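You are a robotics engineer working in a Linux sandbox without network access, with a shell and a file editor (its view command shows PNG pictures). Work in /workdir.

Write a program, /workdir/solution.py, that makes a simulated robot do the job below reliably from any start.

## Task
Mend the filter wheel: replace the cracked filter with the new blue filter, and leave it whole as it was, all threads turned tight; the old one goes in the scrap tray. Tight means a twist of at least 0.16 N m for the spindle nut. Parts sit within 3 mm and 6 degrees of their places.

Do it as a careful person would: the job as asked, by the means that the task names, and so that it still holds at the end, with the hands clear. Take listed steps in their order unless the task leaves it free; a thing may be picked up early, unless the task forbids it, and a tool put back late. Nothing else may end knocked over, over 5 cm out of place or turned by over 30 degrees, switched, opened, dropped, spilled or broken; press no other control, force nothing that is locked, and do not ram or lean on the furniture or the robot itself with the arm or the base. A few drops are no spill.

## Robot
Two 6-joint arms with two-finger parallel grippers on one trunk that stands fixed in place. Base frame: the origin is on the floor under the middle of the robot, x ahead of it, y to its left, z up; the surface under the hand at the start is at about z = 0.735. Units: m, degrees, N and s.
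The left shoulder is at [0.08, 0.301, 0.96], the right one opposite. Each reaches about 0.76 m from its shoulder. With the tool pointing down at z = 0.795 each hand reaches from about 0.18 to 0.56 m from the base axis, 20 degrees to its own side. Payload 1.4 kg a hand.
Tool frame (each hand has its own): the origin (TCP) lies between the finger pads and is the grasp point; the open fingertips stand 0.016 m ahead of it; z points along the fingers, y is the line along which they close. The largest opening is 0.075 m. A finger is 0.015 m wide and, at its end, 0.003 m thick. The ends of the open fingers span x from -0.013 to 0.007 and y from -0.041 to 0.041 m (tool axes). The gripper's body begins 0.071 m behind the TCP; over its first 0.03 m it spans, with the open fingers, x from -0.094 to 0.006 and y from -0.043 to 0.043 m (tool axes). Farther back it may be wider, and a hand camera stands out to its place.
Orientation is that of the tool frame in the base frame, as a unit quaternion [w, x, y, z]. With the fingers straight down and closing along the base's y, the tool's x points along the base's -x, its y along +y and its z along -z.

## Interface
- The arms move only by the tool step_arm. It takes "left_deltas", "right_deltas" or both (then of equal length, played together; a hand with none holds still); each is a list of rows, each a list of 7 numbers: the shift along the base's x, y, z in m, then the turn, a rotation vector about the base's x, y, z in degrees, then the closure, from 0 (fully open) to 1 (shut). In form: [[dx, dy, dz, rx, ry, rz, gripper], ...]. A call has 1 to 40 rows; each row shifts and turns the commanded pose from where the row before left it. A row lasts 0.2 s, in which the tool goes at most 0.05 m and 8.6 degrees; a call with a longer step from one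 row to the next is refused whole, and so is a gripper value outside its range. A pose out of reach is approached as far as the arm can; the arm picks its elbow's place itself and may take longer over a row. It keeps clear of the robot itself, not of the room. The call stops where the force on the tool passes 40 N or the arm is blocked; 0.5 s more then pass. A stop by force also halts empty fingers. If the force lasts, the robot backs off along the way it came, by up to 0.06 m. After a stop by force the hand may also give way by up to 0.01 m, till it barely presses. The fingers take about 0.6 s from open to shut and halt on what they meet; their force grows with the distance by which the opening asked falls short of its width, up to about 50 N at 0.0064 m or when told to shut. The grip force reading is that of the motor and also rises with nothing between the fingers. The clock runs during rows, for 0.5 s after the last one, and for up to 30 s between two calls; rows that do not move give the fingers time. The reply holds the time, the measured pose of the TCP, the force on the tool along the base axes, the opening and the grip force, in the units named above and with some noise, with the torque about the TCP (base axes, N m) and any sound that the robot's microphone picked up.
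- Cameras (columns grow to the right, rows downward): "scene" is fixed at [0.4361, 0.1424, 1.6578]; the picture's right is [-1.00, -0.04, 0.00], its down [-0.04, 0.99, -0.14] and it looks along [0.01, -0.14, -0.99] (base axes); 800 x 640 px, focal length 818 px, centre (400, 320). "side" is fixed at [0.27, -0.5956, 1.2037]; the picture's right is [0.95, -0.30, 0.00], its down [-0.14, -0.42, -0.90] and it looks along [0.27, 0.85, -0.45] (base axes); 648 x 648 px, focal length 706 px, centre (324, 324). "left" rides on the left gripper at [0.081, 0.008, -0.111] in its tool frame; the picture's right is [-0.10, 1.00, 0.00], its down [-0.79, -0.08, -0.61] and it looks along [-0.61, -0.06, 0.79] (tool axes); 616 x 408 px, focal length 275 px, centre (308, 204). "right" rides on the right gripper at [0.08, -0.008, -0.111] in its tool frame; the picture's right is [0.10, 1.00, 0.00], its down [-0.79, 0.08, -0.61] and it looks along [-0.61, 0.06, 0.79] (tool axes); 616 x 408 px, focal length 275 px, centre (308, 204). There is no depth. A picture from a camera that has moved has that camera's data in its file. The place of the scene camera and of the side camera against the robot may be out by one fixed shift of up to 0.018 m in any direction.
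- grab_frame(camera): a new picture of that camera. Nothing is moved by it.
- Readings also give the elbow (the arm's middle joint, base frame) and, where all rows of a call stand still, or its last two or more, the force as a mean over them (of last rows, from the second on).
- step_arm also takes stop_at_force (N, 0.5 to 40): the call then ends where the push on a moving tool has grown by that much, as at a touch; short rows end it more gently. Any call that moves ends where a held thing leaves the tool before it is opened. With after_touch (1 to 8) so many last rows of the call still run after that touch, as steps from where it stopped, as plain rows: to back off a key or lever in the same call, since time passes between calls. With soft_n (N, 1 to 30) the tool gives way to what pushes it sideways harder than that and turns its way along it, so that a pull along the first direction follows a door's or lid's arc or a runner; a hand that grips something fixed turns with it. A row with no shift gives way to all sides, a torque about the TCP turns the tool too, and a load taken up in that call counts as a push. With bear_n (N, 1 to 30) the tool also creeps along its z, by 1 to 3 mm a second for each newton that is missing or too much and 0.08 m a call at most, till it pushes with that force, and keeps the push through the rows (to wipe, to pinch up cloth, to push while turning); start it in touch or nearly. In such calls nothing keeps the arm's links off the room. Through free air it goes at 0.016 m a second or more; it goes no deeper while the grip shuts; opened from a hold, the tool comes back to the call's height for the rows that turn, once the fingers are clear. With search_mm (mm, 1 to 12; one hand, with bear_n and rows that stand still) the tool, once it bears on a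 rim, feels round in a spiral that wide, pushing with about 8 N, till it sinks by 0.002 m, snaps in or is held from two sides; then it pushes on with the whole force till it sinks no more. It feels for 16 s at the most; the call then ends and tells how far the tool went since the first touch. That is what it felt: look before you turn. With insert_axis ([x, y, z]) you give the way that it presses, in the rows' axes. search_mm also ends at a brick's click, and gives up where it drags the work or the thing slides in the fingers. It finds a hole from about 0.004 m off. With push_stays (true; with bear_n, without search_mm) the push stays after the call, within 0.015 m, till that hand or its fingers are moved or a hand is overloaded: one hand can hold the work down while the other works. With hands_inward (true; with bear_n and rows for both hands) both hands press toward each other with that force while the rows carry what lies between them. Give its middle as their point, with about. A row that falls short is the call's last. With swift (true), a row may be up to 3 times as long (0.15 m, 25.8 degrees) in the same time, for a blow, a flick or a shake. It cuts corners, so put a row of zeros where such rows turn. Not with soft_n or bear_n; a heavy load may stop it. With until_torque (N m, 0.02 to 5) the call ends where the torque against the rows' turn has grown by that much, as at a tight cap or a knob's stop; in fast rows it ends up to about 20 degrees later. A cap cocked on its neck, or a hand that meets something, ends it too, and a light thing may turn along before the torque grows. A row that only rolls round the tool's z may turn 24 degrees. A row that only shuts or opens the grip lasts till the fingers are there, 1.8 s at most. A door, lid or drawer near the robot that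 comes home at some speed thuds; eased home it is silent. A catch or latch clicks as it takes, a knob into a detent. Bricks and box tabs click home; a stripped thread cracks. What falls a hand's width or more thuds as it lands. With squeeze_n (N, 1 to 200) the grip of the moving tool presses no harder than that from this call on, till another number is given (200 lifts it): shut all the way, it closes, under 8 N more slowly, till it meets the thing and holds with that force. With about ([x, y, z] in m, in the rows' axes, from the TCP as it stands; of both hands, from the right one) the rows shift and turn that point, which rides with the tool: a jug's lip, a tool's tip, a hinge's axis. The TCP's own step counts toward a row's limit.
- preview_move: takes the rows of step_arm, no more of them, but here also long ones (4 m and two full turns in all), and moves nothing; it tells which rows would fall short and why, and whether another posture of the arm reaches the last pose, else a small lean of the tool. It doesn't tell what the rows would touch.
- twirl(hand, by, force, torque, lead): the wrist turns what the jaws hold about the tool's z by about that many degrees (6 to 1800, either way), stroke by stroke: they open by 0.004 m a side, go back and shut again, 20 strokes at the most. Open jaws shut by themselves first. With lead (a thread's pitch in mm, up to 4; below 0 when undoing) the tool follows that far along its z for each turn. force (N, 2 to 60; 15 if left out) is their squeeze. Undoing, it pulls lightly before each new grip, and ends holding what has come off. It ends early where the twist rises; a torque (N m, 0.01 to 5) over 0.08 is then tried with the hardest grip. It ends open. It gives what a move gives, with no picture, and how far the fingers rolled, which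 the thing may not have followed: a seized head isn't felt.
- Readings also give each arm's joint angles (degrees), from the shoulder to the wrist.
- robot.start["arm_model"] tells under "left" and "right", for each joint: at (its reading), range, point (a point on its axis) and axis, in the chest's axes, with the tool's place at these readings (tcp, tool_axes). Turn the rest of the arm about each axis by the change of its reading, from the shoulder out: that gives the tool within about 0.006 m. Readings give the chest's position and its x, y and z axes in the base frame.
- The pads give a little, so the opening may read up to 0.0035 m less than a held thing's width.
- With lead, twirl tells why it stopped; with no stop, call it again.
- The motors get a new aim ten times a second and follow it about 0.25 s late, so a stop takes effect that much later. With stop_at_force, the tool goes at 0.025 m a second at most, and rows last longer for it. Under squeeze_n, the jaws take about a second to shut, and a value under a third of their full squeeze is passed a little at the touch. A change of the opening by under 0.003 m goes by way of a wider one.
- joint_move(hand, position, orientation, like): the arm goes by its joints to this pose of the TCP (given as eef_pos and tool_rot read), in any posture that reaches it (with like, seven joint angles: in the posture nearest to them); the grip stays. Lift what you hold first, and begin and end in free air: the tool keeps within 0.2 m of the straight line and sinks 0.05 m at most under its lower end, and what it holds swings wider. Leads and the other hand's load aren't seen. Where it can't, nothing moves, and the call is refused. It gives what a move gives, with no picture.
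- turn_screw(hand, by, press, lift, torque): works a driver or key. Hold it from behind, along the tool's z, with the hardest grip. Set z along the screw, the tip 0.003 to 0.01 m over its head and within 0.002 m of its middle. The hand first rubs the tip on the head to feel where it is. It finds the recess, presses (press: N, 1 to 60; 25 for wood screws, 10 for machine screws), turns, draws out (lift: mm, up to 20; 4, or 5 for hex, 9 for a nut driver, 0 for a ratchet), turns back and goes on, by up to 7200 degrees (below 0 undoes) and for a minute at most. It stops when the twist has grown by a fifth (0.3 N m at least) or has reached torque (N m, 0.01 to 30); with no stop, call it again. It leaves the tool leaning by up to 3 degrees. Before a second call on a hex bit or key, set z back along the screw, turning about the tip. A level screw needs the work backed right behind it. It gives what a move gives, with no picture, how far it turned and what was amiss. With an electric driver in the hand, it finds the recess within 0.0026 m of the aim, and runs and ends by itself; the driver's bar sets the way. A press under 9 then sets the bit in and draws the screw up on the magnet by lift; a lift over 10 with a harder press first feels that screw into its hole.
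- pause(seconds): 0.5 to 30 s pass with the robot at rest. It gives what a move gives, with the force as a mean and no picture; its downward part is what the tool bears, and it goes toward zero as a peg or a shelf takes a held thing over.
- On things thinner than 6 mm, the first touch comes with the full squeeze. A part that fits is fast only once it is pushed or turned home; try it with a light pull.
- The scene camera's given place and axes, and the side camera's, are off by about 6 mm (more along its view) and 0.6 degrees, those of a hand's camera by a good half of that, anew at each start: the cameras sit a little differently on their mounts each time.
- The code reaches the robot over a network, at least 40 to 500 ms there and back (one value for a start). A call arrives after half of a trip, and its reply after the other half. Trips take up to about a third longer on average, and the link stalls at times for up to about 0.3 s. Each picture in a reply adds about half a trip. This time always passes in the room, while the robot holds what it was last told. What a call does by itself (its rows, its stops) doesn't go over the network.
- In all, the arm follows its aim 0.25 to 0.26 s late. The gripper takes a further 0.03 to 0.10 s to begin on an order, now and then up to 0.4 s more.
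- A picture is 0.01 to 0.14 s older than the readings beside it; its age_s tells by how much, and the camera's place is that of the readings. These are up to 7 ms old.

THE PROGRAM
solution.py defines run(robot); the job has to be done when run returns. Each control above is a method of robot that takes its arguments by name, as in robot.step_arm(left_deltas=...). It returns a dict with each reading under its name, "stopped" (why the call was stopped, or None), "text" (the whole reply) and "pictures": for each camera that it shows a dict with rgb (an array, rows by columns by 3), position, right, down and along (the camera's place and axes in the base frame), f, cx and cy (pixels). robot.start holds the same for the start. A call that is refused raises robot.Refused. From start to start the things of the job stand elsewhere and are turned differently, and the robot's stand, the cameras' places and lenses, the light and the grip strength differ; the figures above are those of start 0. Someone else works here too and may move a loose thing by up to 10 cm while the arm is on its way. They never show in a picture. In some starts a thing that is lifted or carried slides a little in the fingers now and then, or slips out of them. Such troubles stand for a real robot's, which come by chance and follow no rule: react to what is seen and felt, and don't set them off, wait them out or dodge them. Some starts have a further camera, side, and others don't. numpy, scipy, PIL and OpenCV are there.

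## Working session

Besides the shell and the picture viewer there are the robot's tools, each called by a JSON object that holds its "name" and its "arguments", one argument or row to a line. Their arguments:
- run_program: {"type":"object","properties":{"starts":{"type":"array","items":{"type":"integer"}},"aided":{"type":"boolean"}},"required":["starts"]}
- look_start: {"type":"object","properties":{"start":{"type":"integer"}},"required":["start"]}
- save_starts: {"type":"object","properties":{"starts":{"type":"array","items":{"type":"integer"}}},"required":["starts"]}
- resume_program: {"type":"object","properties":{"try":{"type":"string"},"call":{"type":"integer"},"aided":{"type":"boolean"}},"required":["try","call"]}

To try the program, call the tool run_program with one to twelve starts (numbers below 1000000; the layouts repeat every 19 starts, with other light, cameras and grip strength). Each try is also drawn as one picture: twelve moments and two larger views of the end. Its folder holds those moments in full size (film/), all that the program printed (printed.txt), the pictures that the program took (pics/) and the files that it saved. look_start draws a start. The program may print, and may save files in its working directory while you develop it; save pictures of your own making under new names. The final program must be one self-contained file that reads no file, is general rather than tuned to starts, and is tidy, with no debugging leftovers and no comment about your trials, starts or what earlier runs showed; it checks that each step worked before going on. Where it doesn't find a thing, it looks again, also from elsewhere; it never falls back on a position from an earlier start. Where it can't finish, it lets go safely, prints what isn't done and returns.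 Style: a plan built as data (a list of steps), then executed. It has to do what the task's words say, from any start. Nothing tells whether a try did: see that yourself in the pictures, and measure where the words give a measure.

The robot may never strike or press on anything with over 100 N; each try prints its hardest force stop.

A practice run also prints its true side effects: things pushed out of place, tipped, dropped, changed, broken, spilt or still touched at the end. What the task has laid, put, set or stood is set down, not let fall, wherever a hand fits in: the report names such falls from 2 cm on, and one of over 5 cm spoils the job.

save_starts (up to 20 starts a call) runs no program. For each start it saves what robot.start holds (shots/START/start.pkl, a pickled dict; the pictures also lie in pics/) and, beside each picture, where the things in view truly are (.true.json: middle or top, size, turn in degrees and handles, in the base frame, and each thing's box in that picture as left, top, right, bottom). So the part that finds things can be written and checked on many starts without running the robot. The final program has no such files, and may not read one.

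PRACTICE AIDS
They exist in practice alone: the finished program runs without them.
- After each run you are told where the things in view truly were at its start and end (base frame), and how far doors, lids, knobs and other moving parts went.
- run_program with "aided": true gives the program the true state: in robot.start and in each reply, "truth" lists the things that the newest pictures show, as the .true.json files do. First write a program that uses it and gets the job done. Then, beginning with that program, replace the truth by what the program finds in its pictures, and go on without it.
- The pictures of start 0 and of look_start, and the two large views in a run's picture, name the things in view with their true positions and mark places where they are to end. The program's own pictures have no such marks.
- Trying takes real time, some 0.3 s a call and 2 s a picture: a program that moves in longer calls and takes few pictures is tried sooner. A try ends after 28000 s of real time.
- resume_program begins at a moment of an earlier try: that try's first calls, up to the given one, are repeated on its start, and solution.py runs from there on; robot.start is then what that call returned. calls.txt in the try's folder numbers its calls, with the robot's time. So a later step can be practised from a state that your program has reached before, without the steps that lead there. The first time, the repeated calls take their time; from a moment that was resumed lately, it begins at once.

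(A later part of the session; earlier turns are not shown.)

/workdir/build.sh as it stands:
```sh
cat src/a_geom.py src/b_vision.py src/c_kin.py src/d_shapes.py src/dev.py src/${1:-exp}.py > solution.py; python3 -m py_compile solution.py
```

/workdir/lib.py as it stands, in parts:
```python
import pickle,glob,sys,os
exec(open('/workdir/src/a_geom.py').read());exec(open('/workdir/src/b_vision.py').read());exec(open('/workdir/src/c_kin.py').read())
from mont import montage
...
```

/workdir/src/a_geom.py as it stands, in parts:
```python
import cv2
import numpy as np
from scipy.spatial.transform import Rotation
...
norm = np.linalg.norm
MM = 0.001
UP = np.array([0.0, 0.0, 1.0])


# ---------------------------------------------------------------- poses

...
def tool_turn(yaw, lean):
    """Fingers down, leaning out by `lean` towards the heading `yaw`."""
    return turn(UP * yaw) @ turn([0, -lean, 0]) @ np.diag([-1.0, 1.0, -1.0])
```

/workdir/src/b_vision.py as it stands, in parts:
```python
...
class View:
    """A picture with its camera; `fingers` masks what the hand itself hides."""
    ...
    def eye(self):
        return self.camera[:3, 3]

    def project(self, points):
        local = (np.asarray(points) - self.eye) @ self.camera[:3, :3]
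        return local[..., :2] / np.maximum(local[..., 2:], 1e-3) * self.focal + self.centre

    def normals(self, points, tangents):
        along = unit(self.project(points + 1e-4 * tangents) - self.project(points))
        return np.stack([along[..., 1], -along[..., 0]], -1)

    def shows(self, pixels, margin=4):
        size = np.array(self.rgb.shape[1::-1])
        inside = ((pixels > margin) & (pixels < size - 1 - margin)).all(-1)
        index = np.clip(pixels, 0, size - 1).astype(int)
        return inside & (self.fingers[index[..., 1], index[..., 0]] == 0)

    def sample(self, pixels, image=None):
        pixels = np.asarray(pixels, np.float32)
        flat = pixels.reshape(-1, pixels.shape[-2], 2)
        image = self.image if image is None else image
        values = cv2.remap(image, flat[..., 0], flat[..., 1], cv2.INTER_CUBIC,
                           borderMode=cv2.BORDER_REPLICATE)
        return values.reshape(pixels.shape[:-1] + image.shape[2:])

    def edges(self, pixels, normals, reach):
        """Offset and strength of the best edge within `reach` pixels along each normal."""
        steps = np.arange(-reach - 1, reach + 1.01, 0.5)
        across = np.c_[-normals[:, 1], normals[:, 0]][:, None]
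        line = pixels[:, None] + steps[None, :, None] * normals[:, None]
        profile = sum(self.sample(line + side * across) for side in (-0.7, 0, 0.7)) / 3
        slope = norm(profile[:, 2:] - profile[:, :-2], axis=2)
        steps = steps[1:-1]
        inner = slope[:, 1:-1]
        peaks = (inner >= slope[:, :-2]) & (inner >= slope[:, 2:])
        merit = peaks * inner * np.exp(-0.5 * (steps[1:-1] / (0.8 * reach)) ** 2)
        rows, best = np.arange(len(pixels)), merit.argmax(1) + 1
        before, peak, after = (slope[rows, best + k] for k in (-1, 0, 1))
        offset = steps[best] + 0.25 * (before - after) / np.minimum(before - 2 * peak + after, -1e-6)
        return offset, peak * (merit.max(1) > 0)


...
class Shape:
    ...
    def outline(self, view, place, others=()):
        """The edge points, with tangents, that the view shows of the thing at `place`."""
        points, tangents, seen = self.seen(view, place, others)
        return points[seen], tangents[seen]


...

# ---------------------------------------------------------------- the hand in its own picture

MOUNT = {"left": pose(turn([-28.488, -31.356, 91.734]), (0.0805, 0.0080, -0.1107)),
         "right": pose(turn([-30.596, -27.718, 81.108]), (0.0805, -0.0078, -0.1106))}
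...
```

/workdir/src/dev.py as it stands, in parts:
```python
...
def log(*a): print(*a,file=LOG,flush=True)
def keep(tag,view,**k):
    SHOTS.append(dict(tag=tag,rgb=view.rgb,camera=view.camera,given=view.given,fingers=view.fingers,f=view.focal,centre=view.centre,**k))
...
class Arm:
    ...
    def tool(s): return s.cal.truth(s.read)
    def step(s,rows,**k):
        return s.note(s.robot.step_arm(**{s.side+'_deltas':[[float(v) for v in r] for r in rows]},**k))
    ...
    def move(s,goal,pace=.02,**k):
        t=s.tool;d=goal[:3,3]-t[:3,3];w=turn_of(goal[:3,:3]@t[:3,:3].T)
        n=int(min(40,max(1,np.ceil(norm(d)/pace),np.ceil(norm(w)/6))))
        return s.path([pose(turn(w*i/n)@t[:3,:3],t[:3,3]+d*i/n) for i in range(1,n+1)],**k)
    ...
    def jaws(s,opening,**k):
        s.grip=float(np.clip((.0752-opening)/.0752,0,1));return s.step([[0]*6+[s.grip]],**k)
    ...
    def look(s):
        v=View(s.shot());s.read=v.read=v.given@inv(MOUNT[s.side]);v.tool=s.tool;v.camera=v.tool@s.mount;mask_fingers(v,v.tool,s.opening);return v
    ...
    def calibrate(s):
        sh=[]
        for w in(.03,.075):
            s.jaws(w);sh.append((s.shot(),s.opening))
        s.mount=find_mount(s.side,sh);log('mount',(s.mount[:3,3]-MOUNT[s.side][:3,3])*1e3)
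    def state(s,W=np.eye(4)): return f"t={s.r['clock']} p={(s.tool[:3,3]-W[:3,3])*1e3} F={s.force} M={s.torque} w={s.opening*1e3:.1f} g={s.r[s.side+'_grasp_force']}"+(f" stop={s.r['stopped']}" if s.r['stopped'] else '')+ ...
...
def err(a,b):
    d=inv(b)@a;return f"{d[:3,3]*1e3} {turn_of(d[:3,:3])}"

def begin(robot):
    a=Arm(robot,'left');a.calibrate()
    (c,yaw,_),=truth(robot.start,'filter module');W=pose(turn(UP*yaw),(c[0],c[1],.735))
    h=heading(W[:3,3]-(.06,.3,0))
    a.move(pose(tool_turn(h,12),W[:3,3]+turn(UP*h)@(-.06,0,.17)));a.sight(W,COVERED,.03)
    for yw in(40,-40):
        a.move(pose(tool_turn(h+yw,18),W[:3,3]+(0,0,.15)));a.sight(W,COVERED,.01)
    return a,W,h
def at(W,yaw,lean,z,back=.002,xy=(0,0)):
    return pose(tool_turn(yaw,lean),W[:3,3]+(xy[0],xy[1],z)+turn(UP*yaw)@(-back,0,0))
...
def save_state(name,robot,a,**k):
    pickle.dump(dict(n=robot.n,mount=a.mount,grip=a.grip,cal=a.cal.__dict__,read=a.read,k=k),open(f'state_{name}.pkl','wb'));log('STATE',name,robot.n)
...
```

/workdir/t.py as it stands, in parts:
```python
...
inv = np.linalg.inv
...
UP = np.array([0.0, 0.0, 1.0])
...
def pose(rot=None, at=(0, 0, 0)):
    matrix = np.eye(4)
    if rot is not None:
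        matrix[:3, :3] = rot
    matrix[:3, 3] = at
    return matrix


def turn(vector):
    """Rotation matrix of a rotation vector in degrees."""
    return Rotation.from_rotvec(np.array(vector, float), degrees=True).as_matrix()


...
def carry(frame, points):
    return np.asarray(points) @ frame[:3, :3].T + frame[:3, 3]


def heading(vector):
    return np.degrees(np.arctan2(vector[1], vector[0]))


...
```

View /workdir/v/a.png

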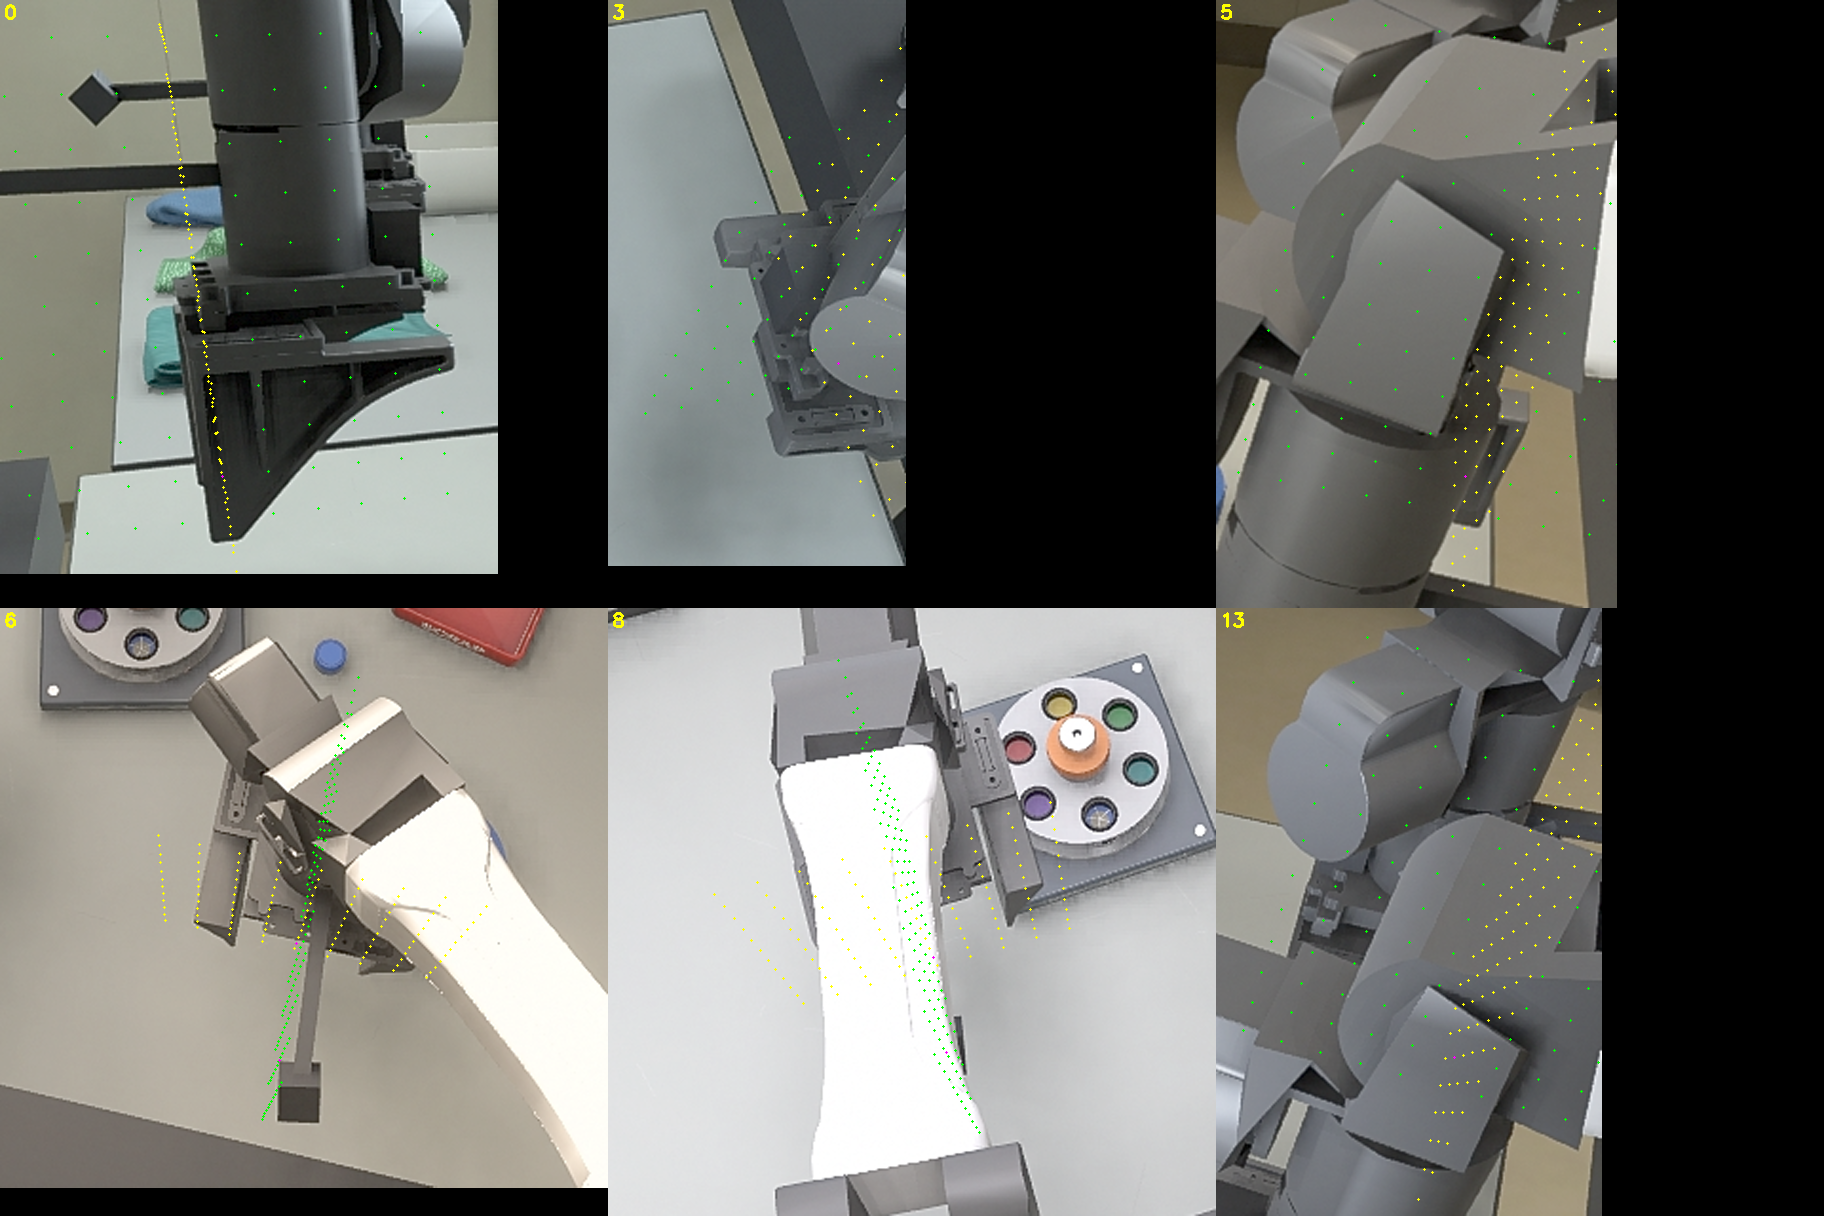

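```bash
cd /workdir && python3 - <<'EOF'
from lib import *
def read(st,side):
    q=st[side+'_tool_rot'];return pose(Rotation.from_quat([*q[1:],q[0]]).as_matrix(),st[side+'_eef_pos'])
for n in range(6):
    st=pickle.load(open(f'shots/{n}/start.pkl','rb'))
    print([ (inv(read(st,s))@View(st['pictures'][s]).given@inv(MOUNT[s]))[:3,3]*1e3 for s in('left','right')], st['left_tool_rot'],st['left_eef_pos'],st['pictures']['left']['position'])
EOF
cat > src/exp.py <<'EOF'
def go(robot):
    a,W,h=begin(robot)
    for i in range(4):
        a.step([[.002,0,0,0,0,0,a.grip]]);r0=a.read.copy();a.look();log('diff',err(a.read,r0))
    a.jaws(.05)
    P=pose(None,(.60,.50,.735));hp=heading(P[:3,3]-(.06,.3,0))
    for L,r in((45,.56),(55,.58),(65,.6)):
        P=pose(None,np.array((.06,.3,.735))+turn(UP*hp)@(r,0,0))
        a.move(at(P,hp,L,.17,0));a.move(at(P,hp,L,.085,0),.01);z0=a.read[2,3]
        for i in range(1,28):
            a.step([[0,0,-.003,0,0,0,a.grip]]);lag=a.read[2,3]-(z0-.003*i)
            if lag>.004:break
        log(L,'stall',i,a.state(P)[:90],'lean',np.degrees(np.arccos(-a.tool[2,2])),'cam z',carry(a.tool,a.mount[:3,3])[2]-.735)
        keep('low',a.look())
        a.move(at(P,hp,L,.17,0),.01)
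    save_state('x',robot,a,W=W)
EOF
sh build.sh
```

```text
[array([ 0.21,  0.92, -0.2 ]), array([0.07, 0.17, 0.16])] [-0.001, 0.002, 1.0, 0.002] [0.3311, 0.3178, 0.9932] [0.25 0.33 1.1 ]
[array([-0.6 , -1.13,  0.31]), array([-0.42, -0.18,  0.36])] [0.0, -0.001, 1.0, 0.005] [0.2403, 0.4836, 0.9927] [0.16 0.49 1.1 ]
[array([ 0.93,  0.54, -0.05]), array([ 0.41, -0.03,  0.08])] [0.003, 0.002, 1.0, 0.0] [0.3216, 0.27, 0.9929] [0.24 0.28 1.1 ]
[array([-0.45,  0.06, -0.  ]), array([-0.19,  0.66,  0.  ])] [0.001, 0.001, 1.0, 0.001] [0.3226, 0.2292, 0.993] [0.24 0.24 1.1 ]
[array([-1.08,  0.15,  0.19]), array([-0.27,  0.33,  0.49])] [0.001, 0.001, 1.0, -0.003] [0.3489, 0.2485, 0.9931] [0.27 0.26 1.1 ]
[array([-0.06,  0.5 , -0.08]), array([-0.09,  0.07,  0.05])] [-0.003, 0.002, 1.0, 0.002] [0.3172, 0.2337, 0.9932] [0.24 0.24 1.1 ]
```

{"name": "run_program", "arguments": {
  "starts": [5],
  "aided": true
}}

```text
start 5: the program ran to its end; ended at 101 s after 101 calls; force stops 0; side effects: none; picture: runs/017_start5/film.png
truly, at the start (base frame, m): filter module middle [0.541, 0.162, 0.786], turned -86.0 degrees; blue filter middle [0.76, 0.084, 0.744], turned 83.0 degrees; baffle ring middle [0.496, 0.159, 0.786], turned -86.0 degrees; teal filter middle [0.521, 0.121, 0.776], turned -86.0 degrees; baffle ring middle [0.521, 0.121, 0.786], turned -86.0 degrees; green filter middle [0.566, 0.124, 0.776], turned -86.0 degrees; baffle ring middle [0.566, 0.124, 0.786], turned -86.0 degrees; yellow filter middle [0.586, 0.165, 0.776], turned -86.0 degrees; baffle ring middle [0.586, 0.165, 0.786], turned -86.0 degrees; red filter middle [0.561, 0.202, 0.776], turned -86.0 degrees; baffle ring middle [0.561, 0.202, 0.786], turned -86.0 degrees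; purple filter middle [0.516, 0.199, 0.776], turned -86.0 degrees; baffle ring middle [0.516, 0.199, 0.786], turned -86.0 degrees; wheel cover middle [0.541, 0.162, 0.801], turned -86.0 degrees; belt pulley middle [0.541, 0.162, 0.818], turned -86.0 degrees; spindle nut middle [0.541, 0.162, 0.834], turned -86.0 degrees
truly, at the end (base frame, m): filter module middle [0.541, 0.162, 0.786], turned -86.0 degrees; blue filter middle [0.76, 0.084, 0.744], turned 83.0 degrees; baffle ring middle [0.496, 0.159, 0.786], turned -86.0 degrees; teal filter middle [0.521, 0.121, 0.776], turned -86.0 degrees; baffle ring middle [0.521, 0.121, 0.786], turned -86.0 degrees; green filter middle [0.566, 0.124, 0.776], turned -86.0 degrees; baffle ring middle [0.566, 0.124, 0.786], turned -86.0 degrees; yellow filter middle [0.586, 0.165, 0.776], turned -86.0 degrees; baffle ring middle [0.586, 0.165, 0.786], turned -86.0 degrees; red filter middle [0.561, 0.202, 0.776], turned -86.0 degrees; baffle ring middle [0.561, 0.202, 0.786], turned -86.0 degrees; purple filter middle [0.516, 0.199, 0.776], turned -86.0 degrees; baffle ring middle [0.516, 0.199, 0.786], turned -86.0 degrees; wheel cover middle [0.541, 0.162, 0.801], turned -86.0 degrees; belt pulley middle [0.541, 0.162, 0.818], turned -86.0 degrees; spindle nut middle [0.541, 0.162, 0.834], turned -86.0 degrees
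```

```bash
cd /workdir && R=$(ls -d runs/* | tail -1); echo $R; cut -c1-190 $R/log.txt
```

```text
runs/017_start5
mount [-2.75  2.94  6.67]
diff [ 0.51  0.19 -0.33] [-0.01 -0.1   0.14]
diff [ 0.59  0.17 -0.2 ] [-0.02  0.01  0.07]
diff [ 0.58  0.11 -0.25] [0.1  0.02 0.07]
diff [ 0.83  0.19 -0.44] [ 0.04 -0.03  0.09]
45 stall 26 t=45.9 p=[ 2.8  -0.21 13.6 ] F=[-14.7  -4.   15.1] M=[-0.27 -0.34 -0.26] w=49.7 g=0.1 lean 44.81680023840247 cam z 0.03260425865888439
55 stall 26 t=75.1 p=[ 2.88  0.39 12.82] F=[-12.7  -2.9  13. ] M=[-0.28 -0.14 -0.24] w=50.1 g=0.0 lean 55.72724734769101 cam z 0.007102169164845851
65 stall 18 t=97.7 p=[ 1.93  1.98 34.98] F=[-10.   -3.8  19.1] M=[-1.17  2.83 -0.02] w=50.1 g=0.0 lean 64.4788683761327 cam z 0.009685407573452931
STATE x 101
```

```bash
cd /workdir && python3 - <<'EOF'
s=open('src/b_vision.py').read()
# picture helpers
s=s.replace('''    def normals(self, points, tangents):''','''    def ground(self, pixels, z):
        """Where the rays through these pixels meet the level plane at height z."""
        rays = np.c_[(pixels - self.centre) / self.focal, np.ones(len(pixels))] @ self.camera[:3, :3].T
        return self.eye + rays * ((z - self.eye[2]) / np.minimum(rays[:, 2], -1e-3))[:, None]

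    def normals(self, points, tangents):''')
s=s.replace('''    def edges(self, pixels, normals, reach):''','''    @cached_property
    def table(self):
        """Mask of the bare table top: the largest smooth, colourless region."""
        level = np.log(cv2.GaussianBlur(self.image, (0, 0), 1.0) + 8)
        slope = np.hypot(cv2.Sobel(level, -1, 1, 0), cv2.Sobel(level, -1, 0, 1)).max(2) / 8
        smooth = (slope < 0.016) & (self.fingers == 0) & (np.ptp(level, axis=2) < 0.45)
        smooth = cv2.morphologyEx(smooth.astype(np.uint8), cv2.MORPH_OPEN, np.ones((3, 3), np.uint8))
        count, labels = cv2.connectedComponents(smooth, connectivity=4)
        pixels = self.project(np.c_[BENCH, np.full(len(BENCH), TABLE)])
        column, row = pixels[self.shows(pixels)].astype(int).T
        votes = np.bincount(labels[row, column], minlength=count + 1)
        votes[0] = 0
        return (labels == votes.argmax()) & (votes.max() > 0)

    @cached_property
    def colours(self):
        """Hue (degrees), saturation and brightness, with the table as the white."""
        white = np.median(self.image[self.table if self.table.sum() > 500 else self.fingers == 0], axis=0)
        return cv2.cvtColor(self.image / np.maximum(white, 1), cv2.COLOR_RGB2HSV)

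    def edges(self, pixels, normals, reach):''')
s=s.replace('''# ---------------------------------------------------------------- the hand in its own picture''','''def comb(view, shape, guess, span, yaws=(0,), others=()):
    """Slide and spin a shape about a guess; its best place on a grid, and that score (0 to 1)."""
    pitch = 1.4 * norm(view.eye - guess[:3, 3]) / view.focal
    line = np.arange(-span, span + 1e-9, max(pitch, span / 22))
    grid = np.array([(x, y, 0) for x in line for y in line])
    best = guess, 0.0
    for yaw in yaws:
        place = pose(turn(UP * yaw) @ guess[:3, :3], guess[:3, 3])
        points, tangents = shape.outline(view, place, others)
        if len(points) < 15:
            continue
        thin = slice(None, None, 1 + len(points) // 120)
        points, tangents = carry(place, points[thin]), tangents[thin] @ place[:3, :3].T
        pixels, out = view.project(points + grid[:, None]), 1.3 * view.normals(points, tangents)
        step = norm(view.sample(pixels + out, fast=True) - view.sample(pixels - out, fast=True), axis=-1)
        score = (step / (step + 12)).mean(1)
        if score.max() > best[1]:
            best = pose(at=grid[score.argmax()]) @ place, score.max()
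    return best


# ---------------------------------------------------------------- the hand in its own picture''')
s=s.replace('''    def sample(self, pixels, image=None):''','''    def sample(self, pixels, image=None, fast=False):''')
s=s.replace('''flat[..., 1], cv2.INTER_CUBIC,''','''flat[..., 1], cv2.INTER_LINEAR if fast else cv2.INTER_CUBIC,''')
open('src/b_vision.py','w').write(s)
g=open('src/a_geom.py').read()
g=g.replace("import cv2\n","from functools import cached_property\n\nimport cv2\n",1).replace("UP = np.array([0.0, 0.0, 1.0])\n","UP = np.array([0.0, 0.0, 1.0])\nTABLE = 0.735\nBENCH = np.mgrid[0.14:0.86:0.01, -0.5:0.62:0.01].reshape(2, -1).T\n")
open('src/a_geom.py','w').write(g)
EOF
sed -i "s#exec(open('/workdir/src/c_kin.py').read())#exec(open('/workdir/src/c_kin.py').read());exec(open('/workdir/src/d_shapes.py').read())#" lib.py
cat > src/exp.py <<'EOF'
def go(robot):
    a=Arm(robot,'left');b=Arm(robot,'right')
    b.move(pose(tool_turn(-10,0),(.27,-.42,.98)),.04)
    a.move(pose(tool_turn(0,0),(.27,.30,.98)),.04)
    a.calibrate();keep('near',a.look())
    a.move(pose(tool_turn(-20,22),(.33,.24,.99)),.04);keep('module',a.look())
    a.move(pose(tool_turn(-38,27),(.38,.05,1.0)),.04);keep('right',a.look())
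    a.move(pose(tool_turn(-45,0),(.29,.08,.98)),.04);keep('rnear',a.look())
    a.move(pose(tool_turn(10,0),(.27,.42,.98)),.04)
    for c in('scene','side'):
        if c in robot.start['pictures']: keep(c,View(robot.grab_frame(camera=c)['pictures'][c]))
    b.calibrate()
    b.move(pose(tool_turn(20,27),(.40,-.2,.95)),.04);keep('fromright',b.look())
EOF
sh build.sh
```

```text
(no output)
```

{"name": "run_program", "arguments": {
  "starts": [0,5,9,10,16,17],
  "aided": true
}}

```text
start 0: the program ran to its end; ended at 22 s after 22 calls; force stops 0; side effects: none; picture: runs/018_start0/film.png
truly, at the start (base frame, m): filter module middle [0.49, 0.202, 0.786], turned -94.0 degrees; blue filter middle [0.583, 0.045, 0.744], turned -150.0 degrees; baffle ring middle [0.445, 0.205, 0.786], turned -94.0 degrees; teal filter middle [0.465, 0.165, 0.776], turned -94.0 degrees; baffle ring middle [0.465, 0.165, 0.786], turned -94.0 degrees; green filter middle [0.51, 0.162, 0.776], turned -94.0 degrees; baffle ring middle [0.51, 0.162, 0.786], turned -94.0 degrees; yellow filter middle [0.535, 0.199, 0.776], turned -94.0 degrees; baffle ring middle [0.535, 0.199, 0.786], turned -94.0 degrees; red filter middle [0.515, 0.239, 0.776], turned -94.0 degrees; baffle ring middle [0.515, 0.239, 0.786], turned -94.0 degrees; purple filter middle [0.47, 0.242, 0.776], turned -94.0 degrees; baffle ring middle [0.47, 0.242, 0.786], turned -94.0 degrees; wheel cover middle [0.49, 0.202, 0.801], turned -94.0 degrees; belt pulley middle [0.49, 0.202, 0.818], turned -94.0 degrees; spindle nut middle [0.49, 0.202, 0.834], turned -94.0 degrees
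truly, at the end (base frame, m): filter module middle [0.49, 0.202, 0.786], turned -94.0 degrees; blue filter middle [0.583, 0.045, 0.744], turned -150.0 degrees; baffle ring middle [0.445, 0.205, 0.786], turned -94.0 degrees; teal filter middle [0.465, 0.165, 0.776], turned -94.0 degrees; baffle ring middle [0.465, 0.165, 0.786], turned -94.0 degrees; green filter middle [0.51, 0.162, 0.776], turned -94.0 degrees; baffle ring middle [0.51, 0.162, 0.786], turned -94.0 degrees; yellow filter middle [0.535, 0.199, 0.776], turned -94.0 degrees; baffle ring middle [0.535, 0.199, 0.786], turned -94.0 degrees; red filter middle [0.515, 0.239, 0.776], turned -94.0 degrees; baffle ring middle [0.515, 0.239, 0.786], turned -94.0 degrees; purple filter middle [0.47, 0.242, 0.776], turned -94.0 degrees; baffle ring middle [0.47, 0.242, 0.786], turned -94.0 degrees; wheel cover middle [0.49, 0.202, 0.801], turned -94.0 degrees; belt pulley middle [0.49, 0.202, 0.818], turned -94.0 degrees; spindle nut middle [0.49, 0.202, 0.834], turned -94.0 degrees

start 5: the program ran to its end; ended at 21 s after 22 calls; force stops 0; side effects: none; picture: runs/018_start5/film.png
truly, at the start (base frame, m): filter module middle [0.541, 0.162, 0.786], turned -86.0 degrees; blue filter middle [0.76, 0.084, 0.744], turned 83.0 degrees; baffle ring middle [0.496, 0.159, 0.786], turned -86.0 degrees; teal filter middle [0.521, 0.121, 0.776], turned -86.0 degrees; baffle ring middle [0.521, 0.121, 0.786], turned -86.0 degrees; green filter middle [0.566, 0.124, 0.776], turned -86.0 degrees; baffle ring middle [0.566, 0.124, 0.786], turned -86.0 degrees; yellow filter middle [0.586, 0.165, 0.776], turned -86.0 degrees; baffle ring middle [0.586, 0.165, 0.786], turned -86.0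 degrees; red filter middle [0.561, 0.202, 0.776], turned -86.0 degrees; baffle ring middle [0.561, 0.202, 0.786], turned -86.0 degrees; purple filter middle [0.516, 0.199, 0.776], turned -86.0 degrees; baffle ring middle [0.516, 0.199, 0.786], turned -86.0 degrees; wheel cover middle [0.541, 0.162, 0.801], turned -86.0 degrees; belt pulley middle [0.541, 0.162, 0.818], turned -86.0 degrees; spindle nut middle [0.541, 0.162, 0.834], turned -86.0 degrees
truly, at the end (base frame, m): filter module middle [0.541, 0.162, 0.786], turned -86.0 degrees; blue filter middle [0.76, 0.084, 0.744], turned 83.0 degrees; baffle ring middle [0.496, 0.159, 0.786], turned -86.0 degrees; teal filter middle [0.521, 0.121, 0.776], turned -86.0 degrees; baffle ring middle [0.521, 0.121, 0.786], turned -86.0 degrees; green filter middle [0.566, 0.124, 0.776], turned -86.0 degrees; baffle ring middle [0.566, 0.124, 0.786], turned -86.0 degrees; yellow filter middle [0.586, 0.165, 0.776], turned -86.0 degrees; baffle ring middle [0.586, 0.165, 0.786], turned -86.0 degrees; red filter middle [0.561, 0.202, 0.776], turned -86.0 degrees; baffle ring middle [0.561, 0.202, 0.786], turned -86.0 degrees; purple filter middle [0.516, 0.199, 0.776], turned -86.0 degrees; baffle ring middle [0.516, 0.199, 0.786], turned -86.0 degrees; wheel cover middle [0.541, 0.162, 0.801], turned -86.0 degrees; belt pulley middle [0.541, 0.162, 0.818], turned -86.0 degrees; spindle nut middle [0.541, 0.162, 0.834], turned -86.0 degrees

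start 9: the program ran to its end; ended at 26 s after 22 calls; force stops 0; side effects: none; picture: runs/018_start9/film.png
truly, at the start (base frame, m): filter module middle [0.539, 0.185, 0.786], turned -87.0 degrees; blue filter middle [0.689, -0.205, 0.744], turned 105.0 degrees; baffle ring middle [0.494, 0.183, 0.786], turned -87.0 degrees; teal filter middle [0.519, 0.145, 0.776], turned -87.0 degrees; baffle ring middle [0.519, 0.145, 0.786], turned -87.0 degrees; green filter middle [0.564, 0.147, 0.776], turned -87.0 degrees; baffle ring middle [0.564, 0.147, 0.786], turned -87.0 degrees; yellow filter middle [0.584, 0.187, 0.776], turned -87.0 degrees; baffle ring middle [0.584, 0.187, 0.786], turned -87.0 degrees; red filter middle [0.56, 0.225, 0.776], turned -87.0 degrees; baffle ring middle [0.56, 0.225, 0.786], turned -87.0 degrees; purple filter middle [0.515, 0.223, 0.776], turned -87.0 degrees; baffle ring middle [0.515, 0.223, 0.786], turned -87.0 degrees; wheel cover middle [0.539, 0.185, 0.801], turned -87.0 degrees; belt pulley middle [0.539, 0.185, 0.818], turned -87.0 degrees; spindle nut middle [0.539, 0.185, 0.834], turned -87.0 degrees
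truly, at the end (base frame, m): filter module middle [0.539, 0.185, 0.786], turned -87.0 degrees; blue filter middle [0.689, -0.205, 0.744], turned 105.0 degrees; baffle ring middle [0.494, 0.183, 0.786], turned -87.0 degrees; teal filter middle [0.519, 0.145, 0.776], turned -87.0 degrees; baffle ring middle [0.519, 0.145, 0.786], turned -87.0 degrees; green filter middle [0.564, 0.147, 0.776], turned -87.0 degrees; baffle ring middle [0.564, 0.147, 0.786], turned -87.0 degrees; yellow filter middle [0.584, 0.187, 0.776], turned -87.0 degrees; baffle ring middle [0.584, 0.187, 0.786], turned -87.0 degrees; red filter middle [0.56, 0.225, 0.776], turned -87.0 degrees; baffle ring middle [0.56, 0.225, 0.786], turned -87.0 degrees; purple filter middle [0.515, 0.223, 0.776], turned -87.0 degrees; baffle ring middle [0.515, 0.223, 0.786], turned -87.0 degrees; wheel cover middle [0.539, 0.185, 0.801], turned -87.0 degrees; belt pulley middle [0.539, 0.185, 0.818], turned -87.0 degrees; spindle nut middle [0.539, 0.185, 0.834], turned -87.0 degrees

start 10: the program ran to its end; ended at 21 s after 22 calls; force stops 0; side effects: none; picture: runs/018_start10/film.png
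truly, at the start (base frame, m): filter module middle [0.517, 0.167, 0.786], turned -118.0 degrees; blue filter middle [0.643, -0.03, 0.744], turned 171.0 degrees; baffle ring middle [0.478, 0.188, 0.786], turned -118.0 degrees; teal filter middle [0.479, 0.143, 0.776], turned -118.0 degrees; baffle ring middle [0.479, 0.143, 0.786], turned -118.0 degrees; green filter middle [0.519, 0.122, 0.776], turned -118.0 degrees; baffle ring middle [0.519, 0.122, 0.786], turned -118.0 degrees; yellow filter middle [0.557, 0.146, 0.776], turned -118.0 degrees; baffle ring middle [0.557, 0.146, 0.786], turned -118.0 degrees; red filter middle [0.555, 0.191, 0.776], turned -118.0 degrees; baffle ring middle [0.555, 0.191, 0.786], turned -118.0 degrees; purple filter middle [0.516, 0.212, 0.776], turned -118.0 degrees; baffle ring middle [0.516, 0.212, 0.786], turned -118.0 degrees; wheel cover middle [0.517, 0.167, 0.801], turned -118.0 degrees; belt pulley middle [0.517, 0.167, 0.818], turned -118.0 degrees; spindle nut middle [0.517, 0.167, 0.834], turned -118.0 degrees
truly, at the end (base frame, m): filter module middle [0.517, 0.167, 0.786], turned -118.0 degrees; blue filter middle [0.643, -0.03, 0.744], turned 171.0 degrees; baffle ring middle [0.478, 0.188, 0.786], turned -118.0 degrees; teal filter middle [0.479, 0.143, 0.776], turned -118.0 degrees; baffle ring middle [0.479, 0.143, 0.786], turned -118.0 degrees; green filter middle [0.519, 0.122, 0.776], turned -118.0 degrees; baffle ring middle [0.519, 0.122, 0.786], turned -118.0 degrees; yellow filter middle [0.557, 0.146, 0.776], turned -118.0 degrees; baffle ring middle [0.557, 0.146, 0.786], turned -118.0 degrees; red filter middle [0.555, 0.191, 0.776], turned -118.0 degrees; baffle ring middle [0.555, 0.191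, 0.786], turned -118.0 degrees; purple filter middle [0.516, 0.212, 0.776], turned -118.0 degrees; baffle ring middle [0.516, 0.212, 0.786], turned -118.0 degrees; wheel cover middle [0.517, 0.167, 0.801], turned -118.0 degrees; belt pulley middle [0.517, 0.167, 0.818], turned -118.0 degrees; spindle nut middle [0.517, 0.167, 0.834], turned -118.0 degrees

start 16: the program ran to its end; ended at 19 s after 22 calls; force stops 0; side effects: none; picture: runs/018_start16/film.png
truly, at the start (base frame, m): filter module middle [0.481, 0.211, 0.786], turned -115.0 degrees; blue filter middle [0.666, 0.096, 0.744], turned -72.0 degrees; baffle ring middle [0.44, 0.229, 0.786], turned -115.0 degrees; teal filter middle [0.445, 0.185, 0.776], turned -115.0 degrees; baffle ring middle [0.445, 0.185, 0.786], turned -115.0 degrees; green filter middle [0.486, 0.166, 0.776], turned -115.0 degrees; baffle ring middle [0.486, 0.166, 0.786], turned -115.0 degrees; yellow filter middle [0.522, 0.192, 0.776], turned -115.0 degrees; baffle ring middle [0.522, 0.192, 0.786], turned -115.0 degrees; red filter middle [0.518, 0.237, 0.776], turned -115.0 degrees; baffle ring middle [0.518, 0.237, 0.786], turned -115.0 degrees; purple filter middle [0.477, 0.256, 0.776], turned -115.0 degrees; baffle ring middle [0.477, 0.255, 0.786], turned -115.0 degrees; wheel cover middle [0.481, 0.211, 0.801], turned -115.0 degrees; belt pulley middle [0.481, 0.211, 0.818], turned -115.0 degrees; spindle nut middle [0.481, 0.211, 0.834], turned -115.0 degrees
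truly, at the end (base frame, m): filter module middle [0.481, 0.211, 0.786], turned -115.0 degrees; blue filter middle [0.666, 0.096, 0.744], turned -72.0 degrees; baffle ring middle [0.44, 0.229, 0.786], turned -115.0 degrees; teal filter middle [0.445, 0.185, 0.776], turned -115.0 degrees; baffle ring middle [0.445, 0.185, 0.786], turned -115.0 degrees; green filter middle [0.486, 0.166, 0.776], turned -115.0 degrees; baffle ring middle [0.486, 0.166, 0.786], turned -115.0 degrees; yellow filter middle [0.522, 0.192, 0.776], turned -115.0 degrees; baffle ring middle [0.522, 0.192, 0.786], turned -115.0 degrees; red filter middle [0.518, 0.237, 0.776], turned -115.0 degrees; baffle ring middle [0.518, 0.237, 0.786], turned -115.0 degrees; purple filter middle [0.477, 0.256, 0.776], turned -115.0 degrees; baffle ring middle [0.477, 0.255, 0.786], turned -115.0 degrees; wheel cover middle [0.481, 0.211, 0.801], turned -115.0 degrees; belt pulley middle [0.481, 0.211, 0.818], turned -115.0 degrees; spindle nut middle [0.481, 0.211, 0.834], turned -115.0 degrees

start 17: the program ran to its end; ended at 23 s after 22 calls; force stops 0; side effects: none; picture: runs/018_start17/film.png
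truly, at the start (base frame, m): filter module middle [0.407, 0.19, 0.786], turned -89.0 degrees; blue filter middle [0.631, 0.137, 0.744], turned -133.0 degrees; baffle ring middle [0.362, 0.19, 0.786], turned -89.0 degrees; teal filter middle [0.385, 0.151, 0.776], turned -89.0 degrees; baffle ring middle [0.385, 0.151, 0.786], turned -89.0 degrees; green filter middle [0.43, 0.151, 0.776], turned -89.0 degrees; baffle ring middle [0.43, 0.151, 0.786], turned -90.0 degrees; yellow filter middle [0.452, 0.191, 0.776], turned -89.0 degrees; baffle ring middle [0.452, 0.191, 0.786], turned -89.0 degrees; red filter middle [0.429, 0.229, 0.776], turned -89.0 degrees; baffle ring middle [0.429, 0.229, 0.786], turned -89.0 degrees; purple filter middle [0.384, 0.229, 0.776], turned -89.0 degrees; baffle ring middle [0.385, 0.229, 0.786], turned -89.0 degrees; wheel cover middle [0.407, 0.19, 0.801], turned -89.0 degrees; belt pulley middle [0.407, 0.19, 0.818], turned -89.0 degrees; spindle nut middle [0.407, 0.19, 0.834], turned -89.0 degrees
truly, at the end (base frame, m): filter module middle [0.407, 0.19, 0.786], turned -89.0 degrees; blue filter middle [0.631, 0.137, 0.744], turned -133.0 degrees; baffle ring middle [0.362, 0.19, 0.786], turned -89.0 degrees; teal filter middle [0.385, 0.151, 0.776], turned -89.0 degrees; baffle ring middle [0.385, 0.151, 0.786], turned -89.0 degrees; green filter middle [0.43, 0.151, 0.776], turned -89.0 degrees; baffle ring middle [0.43, 0.151, 0.786], turned -90.0 degrees; yellow filter middle [0.452, 0.191, 0.776], turned -89.0 degrees; baffle ring middle [0.452, 0.191, 0.786], turned -89.0 degrees; red filter middle [0.429, 0.229, 0.776], turned -89.0 degrees; baffle ring middle [0.429, 0.229, 0.786], turned -89.0 degrees; purple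 filter middle [0.384, 0.229, 0.776], turned -89.0 degrees; baffle ring middle [0.385, 0.229, 0.786], turned -89.0 degrees; wheel cover middle [0.407, 0.19, 0.801], turned -89.0 degrees; belt pulley middle [0.407, 0.19, 0.818], turned -89.0 degrees; spindle nut middle [0.407, 0.19, 0.834], turned -89.0 degrees
```

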